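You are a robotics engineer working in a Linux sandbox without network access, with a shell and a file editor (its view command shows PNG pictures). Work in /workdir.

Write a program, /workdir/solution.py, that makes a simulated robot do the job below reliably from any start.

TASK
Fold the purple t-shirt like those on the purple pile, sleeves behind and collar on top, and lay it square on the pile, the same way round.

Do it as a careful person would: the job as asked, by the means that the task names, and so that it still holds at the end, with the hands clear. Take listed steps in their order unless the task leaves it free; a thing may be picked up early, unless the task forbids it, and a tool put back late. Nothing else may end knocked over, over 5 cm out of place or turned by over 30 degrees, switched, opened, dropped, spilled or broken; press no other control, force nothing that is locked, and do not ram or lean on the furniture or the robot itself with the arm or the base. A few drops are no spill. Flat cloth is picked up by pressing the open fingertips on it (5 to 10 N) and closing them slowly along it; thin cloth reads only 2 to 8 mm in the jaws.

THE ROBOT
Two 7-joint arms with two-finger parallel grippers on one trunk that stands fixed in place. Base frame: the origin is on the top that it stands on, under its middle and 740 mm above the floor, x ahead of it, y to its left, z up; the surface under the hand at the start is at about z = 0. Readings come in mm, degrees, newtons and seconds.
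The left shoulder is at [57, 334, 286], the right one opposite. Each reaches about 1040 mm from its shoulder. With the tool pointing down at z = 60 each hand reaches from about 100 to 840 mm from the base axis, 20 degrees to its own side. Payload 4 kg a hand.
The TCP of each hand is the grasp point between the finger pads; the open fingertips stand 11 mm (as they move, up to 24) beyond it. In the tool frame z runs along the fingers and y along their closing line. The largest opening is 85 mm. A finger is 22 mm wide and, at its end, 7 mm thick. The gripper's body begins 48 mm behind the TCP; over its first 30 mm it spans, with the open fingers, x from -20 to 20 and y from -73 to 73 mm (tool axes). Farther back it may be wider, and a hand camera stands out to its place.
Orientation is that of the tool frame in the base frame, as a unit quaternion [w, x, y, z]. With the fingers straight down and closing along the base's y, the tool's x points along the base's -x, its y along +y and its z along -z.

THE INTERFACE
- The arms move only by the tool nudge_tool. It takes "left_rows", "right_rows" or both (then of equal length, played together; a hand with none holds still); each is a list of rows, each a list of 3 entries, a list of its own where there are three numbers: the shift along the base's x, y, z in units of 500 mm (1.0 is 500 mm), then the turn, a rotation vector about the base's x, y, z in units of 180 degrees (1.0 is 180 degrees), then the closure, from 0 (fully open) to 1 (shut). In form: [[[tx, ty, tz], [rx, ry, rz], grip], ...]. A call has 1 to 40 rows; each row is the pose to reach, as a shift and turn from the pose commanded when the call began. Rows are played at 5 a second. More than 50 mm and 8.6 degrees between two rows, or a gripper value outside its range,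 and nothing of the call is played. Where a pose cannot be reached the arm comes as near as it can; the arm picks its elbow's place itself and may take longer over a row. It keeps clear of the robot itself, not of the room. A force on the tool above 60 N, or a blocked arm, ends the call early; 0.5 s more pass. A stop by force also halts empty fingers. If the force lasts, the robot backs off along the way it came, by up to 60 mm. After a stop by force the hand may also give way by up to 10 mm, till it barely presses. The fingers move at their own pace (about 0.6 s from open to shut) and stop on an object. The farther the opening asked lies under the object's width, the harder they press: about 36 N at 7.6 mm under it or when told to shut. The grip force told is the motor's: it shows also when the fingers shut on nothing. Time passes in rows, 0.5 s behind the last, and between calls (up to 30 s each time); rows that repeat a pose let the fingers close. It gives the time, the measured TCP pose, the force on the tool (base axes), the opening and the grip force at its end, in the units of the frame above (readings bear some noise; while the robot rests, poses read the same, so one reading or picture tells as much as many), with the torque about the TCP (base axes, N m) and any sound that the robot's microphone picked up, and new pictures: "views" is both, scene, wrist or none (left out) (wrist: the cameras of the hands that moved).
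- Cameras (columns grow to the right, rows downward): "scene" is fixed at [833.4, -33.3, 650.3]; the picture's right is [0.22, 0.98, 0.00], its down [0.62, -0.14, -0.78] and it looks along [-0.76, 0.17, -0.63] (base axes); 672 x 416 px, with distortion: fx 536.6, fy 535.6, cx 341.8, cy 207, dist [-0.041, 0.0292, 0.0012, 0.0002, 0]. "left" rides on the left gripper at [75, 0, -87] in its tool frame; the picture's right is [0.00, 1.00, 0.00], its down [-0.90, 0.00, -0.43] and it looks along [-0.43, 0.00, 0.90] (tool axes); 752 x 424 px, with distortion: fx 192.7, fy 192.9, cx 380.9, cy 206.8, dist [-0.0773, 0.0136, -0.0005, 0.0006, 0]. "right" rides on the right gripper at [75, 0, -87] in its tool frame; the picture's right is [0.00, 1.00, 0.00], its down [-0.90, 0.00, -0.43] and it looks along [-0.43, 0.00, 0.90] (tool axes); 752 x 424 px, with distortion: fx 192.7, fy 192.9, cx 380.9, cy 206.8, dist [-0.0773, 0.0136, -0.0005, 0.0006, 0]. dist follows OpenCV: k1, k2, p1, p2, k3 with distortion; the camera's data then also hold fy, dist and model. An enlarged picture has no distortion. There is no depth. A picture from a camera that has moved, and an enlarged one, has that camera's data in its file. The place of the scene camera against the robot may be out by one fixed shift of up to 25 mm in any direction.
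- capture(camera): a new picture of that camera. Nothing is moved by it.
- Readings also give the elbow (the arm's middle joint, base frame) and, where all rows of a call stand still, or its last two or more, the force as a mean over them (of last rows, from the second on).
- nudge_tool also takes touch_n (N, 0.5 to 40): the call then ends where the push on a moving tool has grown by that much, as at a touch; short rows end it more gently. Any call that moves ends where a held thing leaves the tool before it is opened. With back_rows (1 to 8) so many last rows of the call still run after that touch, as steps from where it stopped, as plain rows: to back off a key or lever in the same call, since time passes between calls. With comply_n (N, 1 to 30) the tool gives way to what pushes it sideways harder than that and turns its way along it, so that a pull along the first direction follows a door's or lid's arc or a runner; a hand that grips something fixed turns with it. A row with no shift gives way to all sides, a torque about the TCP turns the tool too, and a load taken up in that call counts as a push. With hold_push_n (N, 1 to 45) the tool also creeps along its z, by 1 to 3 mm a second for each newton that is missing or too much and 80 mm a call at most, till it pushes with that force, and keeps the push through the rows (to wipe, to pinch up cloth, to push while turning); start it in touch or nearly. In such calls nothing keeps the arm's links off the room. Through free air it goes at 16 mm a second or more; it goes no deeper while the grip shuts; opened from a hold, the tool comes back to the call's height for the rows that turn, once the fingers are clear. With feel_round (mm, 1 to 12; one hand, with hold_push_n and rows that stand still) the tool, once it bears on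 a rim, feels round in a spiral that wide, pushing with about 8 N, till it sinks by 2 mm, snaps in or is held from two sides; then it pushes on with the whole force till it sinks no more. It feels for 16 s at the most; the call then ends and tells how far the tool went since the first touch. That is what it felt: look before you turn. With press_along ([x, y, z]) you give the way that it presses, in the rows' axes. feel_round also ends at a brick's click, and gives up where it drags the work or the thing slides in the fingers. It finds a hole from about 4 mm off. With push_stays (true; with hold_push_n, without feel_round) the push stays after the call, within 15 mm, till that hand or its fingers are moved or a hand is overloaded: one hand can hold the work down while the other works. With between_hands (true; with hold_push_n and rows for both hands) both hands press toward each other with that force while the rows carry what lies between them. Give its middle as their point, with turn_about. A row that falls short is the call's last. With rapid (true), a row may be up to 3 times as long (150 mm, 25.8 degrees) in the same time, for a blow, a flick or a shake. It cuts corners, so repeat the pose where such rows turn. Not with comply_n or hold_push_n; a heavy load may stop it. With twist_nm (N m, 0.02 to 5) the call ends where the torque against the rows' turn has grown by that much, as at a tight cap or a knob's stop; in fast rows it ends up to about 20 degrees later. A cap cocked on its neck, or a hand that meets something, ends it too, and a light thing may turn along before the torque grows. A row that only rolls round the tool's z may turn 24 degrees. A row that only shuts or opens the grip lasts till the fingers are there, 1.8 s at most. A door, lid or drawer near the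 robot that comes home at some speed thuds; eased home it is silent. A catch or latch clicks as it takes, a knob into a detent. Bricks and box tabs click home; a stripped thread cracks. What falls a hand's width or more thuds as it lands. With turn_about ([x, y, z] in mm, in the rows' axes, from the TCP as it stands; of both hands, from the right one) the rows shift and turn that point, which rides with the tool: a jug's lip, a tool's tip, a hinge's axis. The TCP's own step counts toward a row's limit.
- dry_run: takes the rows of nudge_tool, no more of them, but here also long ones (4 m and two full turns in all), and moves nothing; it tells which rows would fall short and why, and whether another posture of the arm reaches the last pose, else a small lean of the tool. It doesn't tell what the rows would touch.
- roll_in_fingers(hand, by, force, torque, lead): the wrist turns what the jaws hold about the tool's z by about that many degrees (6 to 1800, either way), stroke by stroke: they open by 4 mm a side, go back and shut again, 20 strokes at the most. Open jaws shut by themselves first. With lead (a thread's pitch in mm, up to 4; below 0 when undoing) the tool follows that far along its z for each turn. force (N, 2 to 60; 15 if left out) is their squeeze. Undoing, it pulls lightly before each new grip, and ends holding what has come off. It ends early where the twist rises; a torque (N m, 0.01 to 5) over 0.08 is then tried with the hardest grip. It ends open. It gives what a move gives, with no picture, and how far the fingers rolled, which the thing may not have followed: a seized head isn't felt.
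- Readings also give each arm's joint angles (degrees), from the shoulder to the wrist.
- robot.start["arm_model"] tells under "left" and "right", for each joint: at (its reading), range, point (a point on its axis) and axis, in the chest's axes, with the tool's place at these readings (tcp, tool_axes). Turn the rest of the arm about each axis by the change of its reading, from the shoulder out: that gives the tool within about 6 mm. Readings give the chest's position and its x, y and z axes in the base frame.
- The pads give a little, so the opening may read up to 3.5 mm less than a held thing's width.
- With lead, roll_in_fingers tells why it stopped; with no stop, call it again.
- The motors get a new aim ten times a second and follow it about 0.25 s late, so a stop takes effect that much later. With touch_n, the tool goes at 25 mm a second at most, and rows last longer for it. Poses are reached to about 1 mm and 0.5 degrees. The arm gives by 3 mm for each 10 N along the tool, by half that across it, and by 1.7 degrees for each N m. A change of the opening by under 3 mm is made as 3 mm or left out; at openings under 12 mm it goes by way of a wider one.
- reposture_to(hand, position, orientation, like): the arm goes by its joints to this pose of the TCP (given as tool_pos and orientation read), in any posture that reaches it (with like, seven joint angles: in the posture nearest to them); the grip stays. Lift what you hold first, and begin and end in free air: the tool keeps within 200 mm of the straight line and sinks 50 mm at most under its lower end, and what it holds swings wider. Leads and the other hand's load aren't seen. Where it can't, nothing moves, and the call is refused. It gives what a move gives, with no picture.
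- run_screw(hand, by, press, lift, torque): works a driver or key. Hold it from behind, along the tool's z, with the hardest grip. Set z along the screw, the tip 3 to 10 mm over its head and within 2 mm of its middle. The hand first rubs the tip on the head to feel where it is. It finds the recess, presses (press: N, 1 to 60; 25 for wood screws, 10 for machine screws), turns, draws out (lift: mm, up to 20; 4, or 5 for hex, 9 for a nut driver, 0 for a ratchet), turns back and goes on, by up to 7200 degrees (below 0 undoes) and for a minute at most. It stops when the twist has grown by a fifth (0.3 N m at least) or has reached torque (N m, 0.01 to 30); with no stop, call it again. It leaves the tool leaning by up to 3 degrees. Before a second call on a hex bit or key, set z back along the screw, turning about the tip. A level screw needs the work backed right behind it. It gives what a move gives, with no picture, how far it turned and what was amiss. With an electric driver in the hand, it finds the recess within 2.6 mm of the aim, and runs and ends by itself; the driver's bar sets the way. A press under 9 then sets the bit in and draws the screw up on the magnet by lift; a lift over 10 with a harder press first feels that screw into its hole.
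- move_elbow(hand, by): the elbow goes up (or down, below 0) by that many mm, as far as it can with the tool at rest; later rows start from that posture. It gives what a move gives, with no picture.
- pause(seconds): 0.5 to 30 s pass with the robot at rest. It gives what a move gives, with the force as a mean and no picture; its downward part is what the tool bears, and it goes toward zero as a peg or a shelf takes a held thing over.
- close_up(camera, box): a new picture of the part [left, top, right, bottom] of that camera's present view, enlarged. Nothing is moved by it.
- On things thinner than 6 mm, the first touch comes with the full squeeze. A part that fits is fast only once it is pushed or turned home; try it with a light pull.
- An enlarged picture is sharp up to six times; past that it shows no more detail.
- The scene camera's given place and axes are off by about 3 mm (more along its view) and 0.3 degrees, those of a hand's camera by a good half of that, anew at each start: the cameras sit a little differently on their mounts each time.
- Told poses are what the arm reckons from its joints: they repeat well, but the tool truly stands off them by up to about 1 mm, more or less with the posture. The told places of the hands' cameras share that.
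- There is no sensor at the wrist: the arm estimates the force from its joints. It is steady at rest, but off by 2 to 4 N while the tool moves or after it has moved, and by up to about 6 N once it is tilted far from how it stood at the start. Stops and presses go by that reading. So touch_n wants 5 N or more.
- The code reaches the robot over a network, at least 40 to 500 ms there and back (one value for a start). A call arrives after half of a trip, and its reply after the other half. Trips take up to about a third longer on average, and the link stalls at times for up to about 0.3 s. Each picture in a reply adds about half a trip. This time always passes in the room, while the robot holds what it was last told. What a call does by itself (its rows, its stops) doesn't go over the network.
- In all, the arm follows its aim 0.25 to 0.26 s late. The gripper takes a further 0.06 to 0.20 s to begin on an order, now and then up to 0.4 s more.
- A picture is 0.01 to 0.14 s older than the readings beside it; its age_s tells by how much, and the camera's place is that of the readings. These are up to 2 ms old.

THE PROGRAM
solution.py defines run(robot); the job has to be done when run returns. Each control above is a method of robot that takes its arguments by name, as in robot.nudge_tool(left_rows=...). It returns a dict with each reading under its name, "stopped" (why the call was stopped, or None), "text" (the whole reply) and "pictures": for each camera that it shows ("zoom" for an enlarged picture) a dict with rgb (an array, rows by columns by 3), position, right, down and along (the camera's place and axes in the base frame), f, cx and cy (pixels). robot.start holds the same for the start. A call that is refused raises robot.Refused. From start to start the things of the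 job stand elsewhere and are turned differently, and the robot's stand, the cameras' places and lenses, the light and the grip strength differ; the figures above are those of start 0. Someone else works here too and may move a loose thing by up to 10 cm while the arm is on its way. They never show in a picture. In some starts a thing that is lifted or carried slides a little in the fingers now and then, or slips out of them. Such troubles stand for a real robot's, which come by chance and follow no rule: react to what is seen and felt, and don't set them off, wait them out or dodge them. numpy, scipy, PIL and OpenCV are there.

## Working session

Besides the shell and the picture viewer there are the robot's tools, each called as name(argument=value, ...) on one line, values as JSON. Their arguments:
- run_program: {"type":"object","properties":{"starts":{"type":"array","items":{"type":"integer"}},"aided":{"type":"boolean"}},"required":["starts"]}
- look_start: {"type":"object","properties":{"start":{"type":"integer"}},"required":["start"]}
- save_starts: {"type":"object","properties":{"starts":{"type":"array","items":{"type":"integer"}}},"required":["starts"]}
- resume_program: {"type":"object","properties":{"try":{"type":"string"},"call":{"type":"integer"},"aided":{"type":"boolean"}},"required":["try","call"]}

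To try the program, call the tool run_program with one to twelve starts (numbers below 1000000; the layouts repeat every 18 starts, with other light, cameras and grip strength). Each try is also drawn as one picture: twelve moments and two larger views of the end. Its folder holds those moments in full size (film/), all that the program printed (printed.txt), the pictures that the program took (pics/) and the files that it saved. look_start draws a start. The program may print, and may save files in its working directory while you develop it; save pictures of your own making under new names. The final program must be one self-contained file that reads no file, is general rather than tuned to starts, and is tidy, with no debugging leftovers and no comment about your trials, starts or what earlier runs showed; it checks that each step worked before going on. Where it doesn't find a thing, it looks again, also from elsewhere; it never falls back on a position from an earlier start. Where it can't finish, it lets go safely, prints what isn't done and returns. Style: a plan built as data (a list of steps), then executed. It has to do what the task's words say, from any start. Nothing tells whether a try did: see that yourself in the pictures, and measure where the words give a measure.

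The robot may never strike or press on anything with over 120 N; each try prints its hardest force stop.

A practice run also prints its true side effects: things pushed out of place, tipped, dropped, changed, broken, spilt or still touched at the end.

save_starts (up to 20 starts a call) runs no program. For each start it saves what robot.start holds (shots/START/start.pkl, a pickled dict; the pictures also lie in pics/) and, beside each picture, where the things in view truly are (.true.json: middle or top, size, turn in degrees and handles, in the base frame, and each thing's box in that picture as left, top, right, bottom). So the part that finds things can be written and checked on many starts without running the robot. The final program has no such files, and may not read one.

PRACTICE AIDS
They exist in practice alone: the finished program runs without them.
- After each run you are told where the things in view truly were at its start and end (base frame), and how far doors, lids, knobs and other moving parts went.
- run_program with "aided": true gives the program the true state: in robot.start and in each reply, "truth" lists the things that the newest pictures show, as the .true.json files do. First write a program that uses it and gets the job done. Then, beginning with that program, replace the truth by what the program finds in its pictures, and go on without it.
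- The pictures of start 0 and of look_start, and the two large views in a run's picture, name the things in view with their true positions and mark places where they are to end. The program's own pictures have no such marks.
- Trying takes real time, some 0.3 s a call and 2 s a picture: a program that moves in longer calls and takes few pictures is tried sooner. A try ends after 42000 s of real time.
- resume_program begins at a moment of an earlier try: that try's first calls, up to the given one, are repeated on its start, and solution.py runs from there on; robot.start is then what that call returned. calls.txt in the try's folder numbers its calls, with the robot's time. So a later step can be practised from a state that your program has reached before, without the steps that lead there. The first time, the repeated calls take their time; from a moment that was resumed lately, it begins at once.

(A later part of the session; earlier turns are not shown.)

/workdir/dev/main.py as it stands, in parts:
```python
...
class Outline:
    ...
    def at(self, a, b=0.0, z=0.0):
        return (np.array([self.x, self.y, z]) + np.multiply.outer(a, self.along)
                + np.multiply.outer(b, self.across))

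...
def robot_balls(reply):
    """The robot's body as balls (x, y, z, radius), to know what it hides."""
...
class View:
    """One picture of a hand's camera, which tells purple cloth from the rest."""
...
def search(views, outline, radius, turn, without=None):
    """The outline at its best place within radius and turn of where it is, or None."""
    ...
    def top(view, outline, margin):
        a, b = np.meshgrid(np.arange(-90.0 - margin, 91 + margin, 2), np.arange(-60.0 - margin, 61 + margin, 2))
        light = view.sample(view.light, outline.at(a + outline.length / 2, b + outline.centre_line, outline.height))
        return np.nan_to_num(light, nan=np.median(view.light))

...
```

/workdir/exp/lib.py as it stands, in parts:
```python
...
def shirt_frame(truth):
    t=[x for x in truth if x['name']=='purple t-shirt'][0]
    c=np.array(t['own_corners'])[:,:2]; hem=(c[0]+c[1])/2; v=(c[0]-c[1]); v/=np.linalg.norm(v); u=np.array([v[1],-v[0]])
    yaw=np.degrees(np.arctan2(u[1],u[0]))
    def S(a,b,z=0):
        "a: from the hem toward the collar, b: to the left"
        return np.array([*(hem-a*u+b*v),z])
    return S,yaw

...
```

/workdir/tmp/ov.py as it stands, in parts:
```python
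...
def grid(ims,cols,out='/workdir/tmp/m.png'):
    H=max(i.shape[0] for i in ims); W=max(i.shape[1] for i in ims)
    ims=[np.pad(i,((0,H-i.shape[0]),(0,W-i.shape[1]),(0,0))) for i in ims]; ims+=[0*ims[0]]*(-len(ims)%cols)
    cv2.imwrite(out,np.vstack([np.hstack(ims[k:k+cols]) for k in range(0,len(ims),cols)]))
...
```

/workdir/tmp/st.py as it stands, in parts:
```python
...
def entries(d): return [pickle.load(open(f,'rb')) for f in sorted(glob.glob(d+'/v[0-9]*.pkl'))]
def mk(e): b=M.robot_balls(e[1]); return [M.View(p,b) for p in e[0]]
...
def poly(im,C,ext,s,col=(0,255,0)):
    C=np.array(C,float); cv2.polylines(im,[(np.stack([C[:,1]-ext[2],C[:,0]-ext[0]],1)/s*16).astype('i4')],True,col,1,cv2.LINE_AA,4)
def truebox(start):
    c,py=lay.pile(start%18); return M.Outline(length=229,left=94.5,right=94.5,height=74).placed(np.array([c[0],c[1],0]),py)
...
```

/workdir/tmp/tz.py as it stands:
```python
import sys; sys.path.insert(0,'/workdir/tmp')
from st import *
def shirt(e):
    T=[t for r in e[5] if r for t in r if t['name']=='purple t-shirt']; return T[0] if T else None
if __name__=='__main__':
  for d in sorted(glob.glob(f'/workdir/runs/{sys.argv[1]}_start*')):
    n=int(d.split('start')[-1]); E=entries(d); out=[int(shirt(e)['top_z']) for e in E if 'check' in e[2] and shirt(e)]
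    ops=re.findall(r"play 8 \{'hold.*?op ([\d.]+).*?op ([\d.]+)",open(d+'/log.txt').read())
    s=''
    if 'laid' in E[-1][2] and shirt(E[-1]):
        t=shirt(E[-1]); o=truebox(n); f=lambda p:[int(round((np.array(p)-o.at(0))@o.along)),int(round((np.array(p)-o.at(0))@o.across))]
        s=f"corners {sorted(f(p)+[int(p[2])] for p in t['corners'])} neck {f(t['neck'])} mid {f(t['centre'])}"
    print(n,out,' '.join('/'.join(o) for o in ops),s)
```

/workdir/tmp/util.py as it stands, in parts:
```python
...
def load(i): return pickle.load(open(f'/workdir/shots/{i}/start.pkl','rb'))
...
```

run_program(starts=[41,40,44,47,53,37,39,42,43,46,48,50], aided=true)

```text
start 41: the program ran to its end; ended at 246 s after 129 calls; force stops 0; side effects: none; picture: runs/011_start41/film.png
truly, at the start (base frame, mm): purple t-shirt middle [368.0, -3.0, 2.0], its own corners (two of the hem, then the upper outer ends) [[597.0, 166.0, 2.0], [601.0, -167.0, 2.0], [256.0, -257.0, 3.0], [250.0, 248.0, 3.0]], the middle of its top edge [165.0, -6.0, 2.0], 100% lying open; folded purple t-shirt middle [313.0, 453.0, 52.0], turned 57.0 degrees; folded purple t-shirt middle [308.0, 448.0, 31.0], turned 58.0 degrees; folded purple t-shirt middle [316.0, 450.0, 10.0], turned 56.0 degrees
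truly, at the end (base frame, mm): purple t-shirt middle [324.0, 442.0, 74.0], its own corners (two of the hem, then the upper outer ends) [[214.0, 462.0, 68.0], [252.0, 545.0, 68.0], [278.0, 406.0, 71.0], [321.0, 488.0, 78.0]], the middle of its top edge [226.0, 495.0, 66.0], 27% lying open; folded purple t-shirt middle [313.0, 453.0, 52.0], turned 57.0 degrees; folded purple t-shirt middle [308.0, 448.0, 31.0], turned 58.0 degrees; folded purple t-shirt middle [316.0, 450.0, 10.0], turned 56.0 degrees
The shirt lies folded on the pile.
end x=216.9 y=503.2 heading=-28.1 length=217.4 left=81.8 right=92.2 height=85.0 real 6036

start 40: the program ran to its end; ended at 263 s after 129 calls; force stops 0; side effects: none; picture: runs/011_start40/film.png
truly, at the start (base frame, mm): purple t-shirt middle [338.0, -5.0, 2.0], its own corners (two of the hem, then the upper outer ends) [[548.0, 188.0, 2.0], [587.0, -143.0, 2.0], [253.0, -269.0, 3.0], [194.0, 233.0, 3.0]], the middle of its top edge [137.0, -28.0, 2.0], 100% lying open; folded purple t-shirt middle [298.0, 510.0, 52.0], turned 79.0 degrees; folded purple t-shirt middle [292.0, 514.0, 31.0], turned 80.0 degrees; folded purple t-shirt middle [299.0, 518.0, 10.0], turned 78.0 degrees
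truly, at the end (base frame, mm): purple t-shirt middle [304.0, 514.0, 73.0], its own corners (two of the hem, then the upper outer ends) [[193.0, 493.0, 70.0], [207.0, 584.0, 67.0], [250.0, 483.0, 72.0], [278.0, 548.0, 74.0]], the middle of its top edge [198.0, 530.0, 66.0], 28% lying open; folded purple t-shirt middle [298.0, 510.0, 52.0], turned 79.0 degrees; folded purple t-shirt middle [292.0, 514.0, 31.0], turned 80.0 degrees; folded purple t-shirt middle [299.0, 518.0, 10.0], turned 78.0 degrees
The shirt lies folded on the pile.
end x=185.7 y=536.7 heading=-9.8 length=217.2 left=89.1 right=96.7 height=80.0 real 5957

start 44: the program ran to its end; ended at 259 s after 128 calls; force stops 0; side effects: none; picture: runs/011_start44/film.png
truly, at the start (base frame, mm): purple t-shirt middle [306.0, 45.0, 2.0], its own corners (two of the hem, then the upper outer ends) [[500.0, 254.0, 2.0], [566.0, -72.0, 2.0], [243.0, -225.0, 3.0], [143.0, 270.0, 3.0]], the middle of its top edge [107.0, 5.0, 2.0], 100% lying open; folded purple t-shirt middle [358.0, 525.0, 52.0], turned 111.0 degrees; folded purple t-shirt middle [355.0, 521.0, 31.0], turned 112.0 degrees; folded purple t-shirt middle [357.0, 526.0, 10.0], turned 109.0 degrees
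truly, at the end (base frame, mm): purple t-shirt middle [376.0, 532.0, 74.0], its own corners (two of the hem, then the upper outer ends) [[300.0, 447.0, 71.0], [266.0, 515.0, 69.0], [379.0, 482.0, 71.0], [343.0, 571.0, 76.0]], the middle of its top edge [268.0, 489.0, 68.0], 27% lying open; folded purple t-shirt middle [358.0, 525.0, 52.0], turned 111.0 degrees; folded purple t-shirt middle [355.0, 521.0, 31.0], turned 112.0 degrees; folded purple t-shirt middle [357.0, 526.0, 10.0], turned 109.0 degrees
The shirt lies folded on the pile.
end x=262.3 y=484.2 heading=24.4 length=217.5 left=84.7 right=93.3 height=83.0 real 5776

start 47: the program ran to its end; ended at 246 s after 129 calls; force stops 0; side effects: none; picture: runs/011_start47/film.png
truly, at the start (base frame, mm): purple t-shirt middle [355.0, 71.0, 2.0], its own corners (two of the hem, then the upper outer ends) [[592.0, 229.0, 2.0], [580.0, -104.0, 2.0], [232.0, -176.0, 3.0], [250.0, 328.0, 3.0]], the middle of its top edge [152.0, 79.0, 2.0], 100% lying open; folded purple t-shirt middle [387.0, 498.0, 52.0], turned 120.0 degrees; folded purple t-shirt middle [386.0, 495.0, 31.0], turned 121.0 degrees; folded purple t-shirt middle [387.0, 503.0, 10.0], turned 119.0 degrees
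truly, at the end (base frame, mm): purple t-shirt middle [401.0, 506.0, 74.0], its own corners (two of the hem, then the upper outer ends) [[348.0, 408.0, 67.0], [279.0, 483.0, 69.0], [397.0, 440.0, 78.0], [348.0, 523.0, 77.0]], the middle of its top edge [316.0, 437.0, 65.0], 27% lying open; folded purple t-shirt middle [387.0, 498.0, 52.0], turned 120.0 degrees; folded purple t-shirt middle [386.0, 495.0, 31.0], turned 121.0 degrees
The shirt lies folded on the pile.
end x=299.6 y=436.8 heading=37.8 length=219.2 left=80.4 right=93.9 height=81.0 real 5968

start 53: the program ran to its end; ended at 261 s after 128 calls; force stops 0; side effects: none; picture: runs/011_start53/film.png
truly, at the start (base frame, mm): purple t-shirt middle [288.0, -73.0, 2.0], its own corners (two of the hem, then the upper outer ends) [[490.0, 128.0, 2.0], [543.0, -200.0, 2.0], [215.0, -340.0, 3.0], [135.0, 158.0, 3.0]], the middle of its top edge [88.0, -105.0, 2.0], 100% lying open; folded purple t-shirt middle [327.0, 382.0, 52.0], turned 118.0 degrees; folded purple t-shirt middle [326.0, 380.0, 31.0], turned 119.0 degrees; folded purple t-shirt middle [327.0, 388.0, 10.0], turned 117.0 degrees
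truly, at the end (base frame, mm): purple t-shirt middle [342.0, 388.0, 74.0], its own corners (two of the hem, then the upper outer ends) [[273.0, 292.0, 70.0], [224.0, 371.0, 67.0], [331.0, 331.0, 72.0], [304.0, 404.0, 75.0]], the middle of its top edge [248.0, 330.0, 68.0], 28% lying open; folded purple t-shirt middle [327.0, 382.0, 52.0], turned 118.0 degrees
The shirt lies folded on the pile.
end x=240.8 y=327.7 heading=30.7 length=216.7 left=91.6 right=92.9 height=84.0 real 5980

start 37: the program ran to its end; ended at 225 s after 111 calls; force stops 0; side effects: none; picture: runs/011_start37/film.png
truly, at the start (base frame, mm): purple t-shirt middle [308.0, -46.0, 2.0], its own corners (two of the hem, then the upper outer ends) [[515.0, 151.0, 2.0], [560.0, -179.0, 2.0], [229.0, -311.0, 3.0], [160.0, 189.0, 3.0]], the middle of its top edge [107.0, -73.0, 2.0], 100% lying open; folded purple t-shirt middle [350.0, 389.0, 52.0], turned 106.0 degrees; folded purple t-shirt middle [346.0, 381.0, 31.0], turned 107.0 degrees; folded purple t-shirt middle [349.0, 387.0, 10.0], turned 104.0 degrees
truly, at the end (base frame, mm): purple t-shirt middle [362.0, 391.0, 73.0], its own corners (two of the hem, then the upper outer ends) [[280.0, 301.0, 71.0], [250.0, 396.0, 69.0], [324.0, 351.0, 72.0], [313.0, 409.0, 77.0]], the middle of its top edge [259.0, 360.0, 68.0], 29% lying open; folded purple t-shirt middle [350.0, 389.0, 52.0], turned 106.0 degrees; folded purple t-shirt middle [346.0, 381.0, 31.0], turned 107.0 degrees; folded purple t-shirt middle [349.0, 387.0, 10.0], turned 104.0 degrees
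The shirt lies folded on the pile.
end x=246.8 y=357.4 heading=17.5 length=219.6 left=96.9 right=97.3 height=79.0 real 5223

start 39: the program ran to its end; ended at 243 s after 129 calls; force stops 0; side effects: none; picture: runs/011_start39/film.png
truly, at the start (base frame, mm): purple t-shirt middle [288.0, 13.0, 2.0], its own corners (two of the hem, then the upper outer ends) [[537.0, 153.0, 2.0], [500.0, -178.0, 2.0], [146.0, -225.0, 3.0], [202.0, 276.0, 3.0]], the middle of its top edge [86.0, 35.0, 2.0], 100% lying open; folded purple t-shirt middle [373.0, 491.0, 52.0], turned 78.0 degrees; folded purple t-shirt middle [368.0, 495.0, 31.0], turned 79.0 degrees; folded purple t-shirt middle [375.0, 498.0, 10.0], turned 77.0 degrees
truly, at the end (base frame, mm): purple t-shirt middle [384.0, 489.0, 73.0], its own corners (two of the hem, then the upper outer ends) [[274.0, 465.0, 71.0], [285.0, 548.0, 69.0], [337.0, 443.0, 72.0], [364.0, 534.0, 77.0]], the middle of its top edge [273.0, 504.0, 67.0], 27% lying open; folded purple t-shirt middle [373.0, 491.0, 52.0], turned 78.0 degrees; folded purple t-shirt middle [368.0, 495.0, 31.0], turned 79.0 degrees; folded purple t-shirt middle [375.0, 498.0, 10.0], turned 77.0 degrees
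The shirt lies folded on the pile.
end x=262.6 y=509.1 heading=-9.0 length=220.3 left=90.0 right=91.0 height=81.0 real 5566

start 42: the program ran to its end; ended at 245 s after 129 calls; force stops 0; side effects: none; picture: runs/011_start42/film.png
truly, at the start (base frame, mm): purple t-shirt middle [313.0, 5.0, 2.0], its own corners (two of the hem, then the upper outer ends) [[552.0, 161.0, 2.0], [536.0, -172.0, 2.0], [187.0, -241.0, 3.0], [210.0, 263.0, 3.0]], the middle of its top edge [110.0, 15.0, 2.0], 100% lying open; folded purple t-shirt middle [290.0, 455.0, 52.0], turned 90.0 degrees; folded purple t-shirt middle [282.0, 449.0, 31.0], turned 92.0 degrees; folded purple t-shirt middle [290.0, 457.0, 10.0], turned 89.0 degrees
truly, at the end (base frame, mm): purple t-shirt middle [303.0, 455.0, 73.0], its own corners (two of the hem, then the upper outer ends) [[194.0, 402.0, 68.0], [195.0, 504.0, 69.0], [262.0, 426.0, 70.0], [268.0, 484.0, 74.0]], the middle of its top edge [194.0, 447.0, 68.0], 28% lying open; folded purple t-shirt middle [290.0, 455.0, 52.0], turned 90.0 degrees; folded purple t-shirt middle [282.0, 449.0, 31.0], turned 92.0 degrees; folded purple t-shirt middle [290.0, 457.0, 10.0], turned 89.0 degrees
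The shirt lies folded on the pile.
end x=179.9 y=450.3 heading=1.9 length=218.7 left=95.7 right=95.7 height=82.0 real 5668

start 43: the program ran to its end; ended at 258 s after 129 calls; force stops 0; side effects: none; picture: runs/011_start43/film.png
truly, at the start (base frame, mm): purple t-shirt middle [307.0, 47.0, 2.0], its own corners (two of the hem, then the upper outer ends) [[565.0, 169.0, 2.0], [504.0, -159.0, 2.0], [148.0, -180.0, 3.0], [240.0, 316.0, 3.0]], the middle of its top edge [108.0, 84.0, 2.0], 100% lying open; folded purple t-shirt middle [377.0, 477.0, 52.0], turned 87.0 degrees; folded purple t-shirt middle [371.0, 474.0, 31.0], turned 88.0 degrees; folded purple t-shirt middle [377.0, 482.0, 10.0], turned 86.0 degrees
truly, at the end (base frame, mm): purple t-shirt middle [388.0, 479.0, 74.0], its own corners (two of the hem, then the upper outer ends) [[281.0, 430.0, 75.0], [292.0, 526.0, 73.0], [359.0, 446.0, 76.0], [358.0, 515.0, 77.0]], the middle of its top edge [277.0, 491.0, 64.0], 28% lying open; folded purple t-shirt middle [371.0, 474.0, 31.0], turned 88.0 degrees
The shirt lies folded on the pile.
end x=266.9 y=493.7 heading=-3.5 length=220.3 left=85.2 right=97.5 height=83.0 real 5754

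start 46: the program ran to its end; ended at 222 s after 112 calls; force stops 0; side effects: none; picture: runs/011_start46/film.png
truly, at the start (base frame, mm): purple t-shirt middle [276.0, 19.0, 2.0], its own corners (two of the hem, then the upper outer ends) [[503.0, 192.0, 2.0], [512.0, -141.0, 2.0], [168.0, -237.0, 3.0], [154.0, 268.0, 3.0]], the middle of its top edge [73.0, 13.0, 2.0], 100% lying open; folded purple t-shirt middle [422.0, 451.0, 52.0], turned 68.0 degrees; folded purple t-shirt middle [416.0, 448.0, 31.0], turned 69.0 degrees; folded purple t-shirt middle [424.0, 449.0, 10.0], turned 66.0 degrees
truly, at the end (base frame, mm): purple t-shirt middle [436.0, 442.0, 74.0], its own corners (two of the hem, then the upper outer ends) [[323.0, 433.0, 71.0], [348.0, 522.0, 70.0], [388.0, 410.0, 71.0], [426.0, 488.0, 76.0]], the middle of its top edge [331.0, 477.0, 68.0], 28% lying open; folded purple t-shirt middle [422.0, 451.0, 52.0], turned 68.0 degrees; folded purple t-shirt middle [416.0, 448.0, 31.0], turned 69.0 degrees; folded purple t-shirt middle [424.0, 449.0, 10.0], turned 66.0 degrees
The shirt lies folded on the pile.
end x=322.4 y=485.9 heading=-18.0 length=215.2 left=86.3 right=93.4 height=86.0 real 5155

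start 48: the program ran to its end; ended at 235 s after 112 calls; force stops 0; side effects: none; picture: runs/011_start48/film.png
truly, at the start (base frame, mm): purple t-shirt middle [354.0, -15.0, 2.0], its own corners (two of the hem, then the upper outer ends) [[575.0, 165.0, 2.0], [595.0, -168.0, 2.0], [254.0, -274.0, 3.0], [224.0, 230.0, 3.0]], the middle of its top edge [151.0, -27.0, 2.0], 100% lying open; folded purple t-shirt middle [273.0, 484.0, 52.0], turned 105.0 degrees; folded purple t-shirt middle [268.0, 476.0, 31.0], turned 106.0 degrees; folded purple t-shirt middle [272.0, 481.0, 10.0], turned 104.0 degrees
truly, at the end (base frame, mm): purple t-shirt middle [284.0, 484.0, 74.0], its own corners (two of the hem, then the upper outer ends) [[197.0, 414.0, 70.0], [173.0, 490.0, 71.0], [266.0, 429.0, 73.0], [246.0, 511.0, 77.0]], the middle of its top edge [178.0, 446.0, 69.0], 28% lying open; folded purple t-shirt middle [273.0, 484.0, 52.0], turned 105.0 degrees; folded purple t-shirt middle [268.0, 476.0, 31.0], turned 106.0 degrees; folded purple t-shirt middle [272.0, 481.0, 10.0], turned 104.0 degrees
The shirt lies folded on the pile.
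end x=168.2 y=445.8 heading=19.1 length=218.3 left=88.2 right=91.0 height=83.0 real 5303

start 50: the program ran to its end; ended at 262 s after 129 calls; force stops 0; side effects: none; picture: runs/011_start50/film.png
truly, at the start (base frame, mm): purple t-shirt middle [294.0, -35.0, 2.0], its own corners (two of the hem, then the upper outer ends) [[569.0, 42.0, 2.0], [454.0, -271.0, 2.0], [100.0, -232.0, 3.0], [273.0, 242.0, 3.0]], the middle of its top edge [104.0, 35.0, 2.0], 100% lying open; folded purple t-shirt middle [269.0, 475.0, 52.0], turned 110.0 degrees; folded purple t-shirt middle [265.0, 470.0, 31.0], turned 111.0 degrees; folded purple t-shirt middle [268.0, 476.0, 10.0], turned 108.0 degrees
truly, at the end (base frame, mm): purple t-shirt middle [281.0, 477.0, 73.0], its own corners (two of the hem, then the upper outer ends) [[206.0, 385.0, 73.0], [159.0, 483.0, 68.0], [256.0, 435.0, 67.0], [239.0, 502.0, 76.0]], the middle of its top edge [181.0, 432.0, 66.0], 28% lying open; folded purple t-shirt middle [269.0, 475.0, 52.0], turned 110.0 degrees; folded purple t-shirt middle [265.0, 470.0, 31.0], turned 111.0 degrees; folded purple t-shirt middle [268.0, 476.0, 10.0], turned 108.0 degrees
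The shirt lies folded on the pile.
end x=166.1 y=434.2 heading=23.5 length=221.6 left=91.0 right=96.1 height=80.0 real 5927
```

```bash
cd /workdir; cat > tmp/lz.py <<'E'
"""lz.py RUN STAGE [cols]: zoomed top views on the pile, and truth in the pile's frame"""
import sys,os; sys.path.insert(0,'/workdir/tmp')
from tz import *
def zoomview(d,k,e):
    f=f'{d}/z{k:02d}.pkl'
    if not os.path.exists(f): return mk(e)[0]
    p=pickle.load(open(f,'rb')); p=dict(p,fy=p.get('fy',p['f']),dist=[0]*5); return M.View(p,M.robot_balls(e[1]))
if __name__=='__main__':
  ims=[]; cols=int(sys.argv[3]) if len(sys.argv)>3 else 4
  for d in [f'/workdir/runs/{sys.argv[1]}_start{s}' for s in sys.argv[4:]] or sorted(glob.glob(f'/workdir/runs/{sys.argv[1]}_start*')):
    n=int(d.split('start')[-1]); E=entries(d); K=[k for k,e in enumerate(E) if re.search(sys.argv[2],e[2])]
    if not K: continue
    k=K[-1]; e=E[k]; o=truebox(n); ext=(-30,260,-130,130); s=0.7 if cols>3 else 0.5
    im=top([zoomview(d,k,e)],o,ext,s,78); poly(im,[(0,94.5),(229,94.5),(229,-94.5),(0,-94.5)],ext,s); cv2.putText(im,str(n),(5,18),0,0.55,(0,0,255),1); ims.append(im)
    t=shirt(e)
    if t:
        f=lambda p:[int(round((np.array(p)-o.at(0))@o.along)),int(round((np.array(p)-o.at(0))@o.across))]
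        C=[f(p)+[int(p[2])] for p in t['corners']]; C.sort(key=lambda c:(c[0]>115,c[1]))
        print(n,'top',int(t['top_z']),'corners',C,'neck',f(t['neck']),'mid',f(t['centre']),'hem',[f(p) for p in t['own_corners'][:2]])
  grid(ims,cols)
E
python tmp/lz.py 011 is_on_pile; cp tmp/m.png tmp/m1.png; echo; python tmp/lz.py 011 square_up
```

```text
37 top 94 corners [[34, -109, 67], [28, 99, 72], [224, -89, 82], [220, 91, 76]] neck [19, -3] mid [127, -1] hem [[23, -65], [20, 34]]
39 top 93 corners [[30, -98, 75], [12, 83, 82], [216, -84, 75], [213, 96, 84]] neck [13, -7] mid [126, 0] hem [[23, -45], [17, 37]]
40 top 93 corners [[26, -97, 72], [17, 103, 74], [212, -84, 84], [216, 91, 88]] neck [9, 4] mid [118, 6] hem [[15, -36], [11, 55]]
41 top 95 corners [[38, -104, 76], [22, 86, 73], [230, -77, 82], [217, 88, 87]] neck [19, -15] mid [130, -4] hem [[27, -47], [13, 42]]
42 top 93 corners [[26, -97, 71], [24, 96, 82], [220, -89, 87], [222, 98, 82]] neck [18, -5] mid [128, 2] hem [[18, -52], [20, 49]]
43 top 95 corners [[15, -86, 74], [15, 97, 70], [214, -86, 82], [217, 93, 88]] neck [11, 16] mid [124, 6] hem [[20, -49], [27, 42]]
44 top 99 corners [[46, -106, 71], [24, 87, 80], [226, -81, 85], [218, 96, 71]] neck [17, -2] mid [134, 1] hem [[32, -52], [25, 24]]
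46 top 95 corners [[41, -106, 78], [18, 79, 88], [224, -84, 79], [217, 95, 84]] neck [20, -10] mid [131, -3] hem [[29, -54], [19, 38]]
47 top 95 corners [[48, -106, 75], [17, 83, 73], [237, -75, 89], [218, 90, 82]] neck [25, -19] mid [132, -2] hem [[37, -59], [14, 41]]
48 top 95 corners [[31, -102, 72], [17, 85, 77], [224, -87, 82], [211, 92, 78]] neck [13, -12] mid [125, -3] hem [[23, -48], [19, 32]]
50 top 93 corners [[34, -99, 63], [22, 94, 60], [224, -86, 86], [224, 87, 80]] neck [18, 0] mid [127, 2] hem [[24, -59], [14, 45]]
53 top 98 corners [[35, -100, 60], [27, 93, 80], [224, -86, 89], [221, 89, 74]] neck [22, -8] mid [131, -1] hem [[25, -54], [18, 39]]

39 top 91 corners [[30, -98, 75], [26, 96, 73], [218, -85, 73], [213, 96, 84]] neck [14, -8] mid [126, 0] hem [[23, -46], [17, 37]]
40 top 93 corners [[28, -98, 72], [21, 107, 58], [218, -86, 78], [216, 90, 88]] neck [13, 1] mid [120, 5] hem [[15, -37], [11, 55]]
41 top 95 corners [[45, -107, 73], [21, 87, 73], [231, -76, 81], [218, 88, 85]] neck [19, -12] mid [130, -3] hem [[27, -46], [13, 44]]
42 top 92 corners [[26, -98, 70], [24, 95, 70], [224, -91, 82], [222, 96, 87]] neck [18, -8] mid [128, 0] hem [[18, -53], [20, 49]]
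43 top 97 corners [[18, -89, 75], [21, 92, 76], [218, -88, 77], [217, 91, 80]] neck [14, 9] mid [125, 3] hem [[21, -52], [27, 44]]
44 top 99 corners [[46, -106, 71], [24, 87, 80], [225, -82, 85], [218, 96, 71]] neck [18, -1] mid [134, 0] hem [[32, -52], [25, 24]]
47 top 93 corners [[47, -105, 75], [17, 84, 72], [233, -77, 91], [218, 91, 82]] neck [23, -17] mid [131, 0] hem [[36, -58], [13, 41]]
50 top 93 corners [[36, -105, 74], [21, 94, 61], [229, -89, 80], [220, 84, 87]] neck [17, -10] mid [126, -2] hem [[25, -63], [14, 45]]
53 top 96 corners [[41, -107, 74], [26, 92, 78], [225, -87, 87], [221, 88, 75]] neck [20, -9] mid [131, -2] hem [[25, -54], [18, 39]]
```

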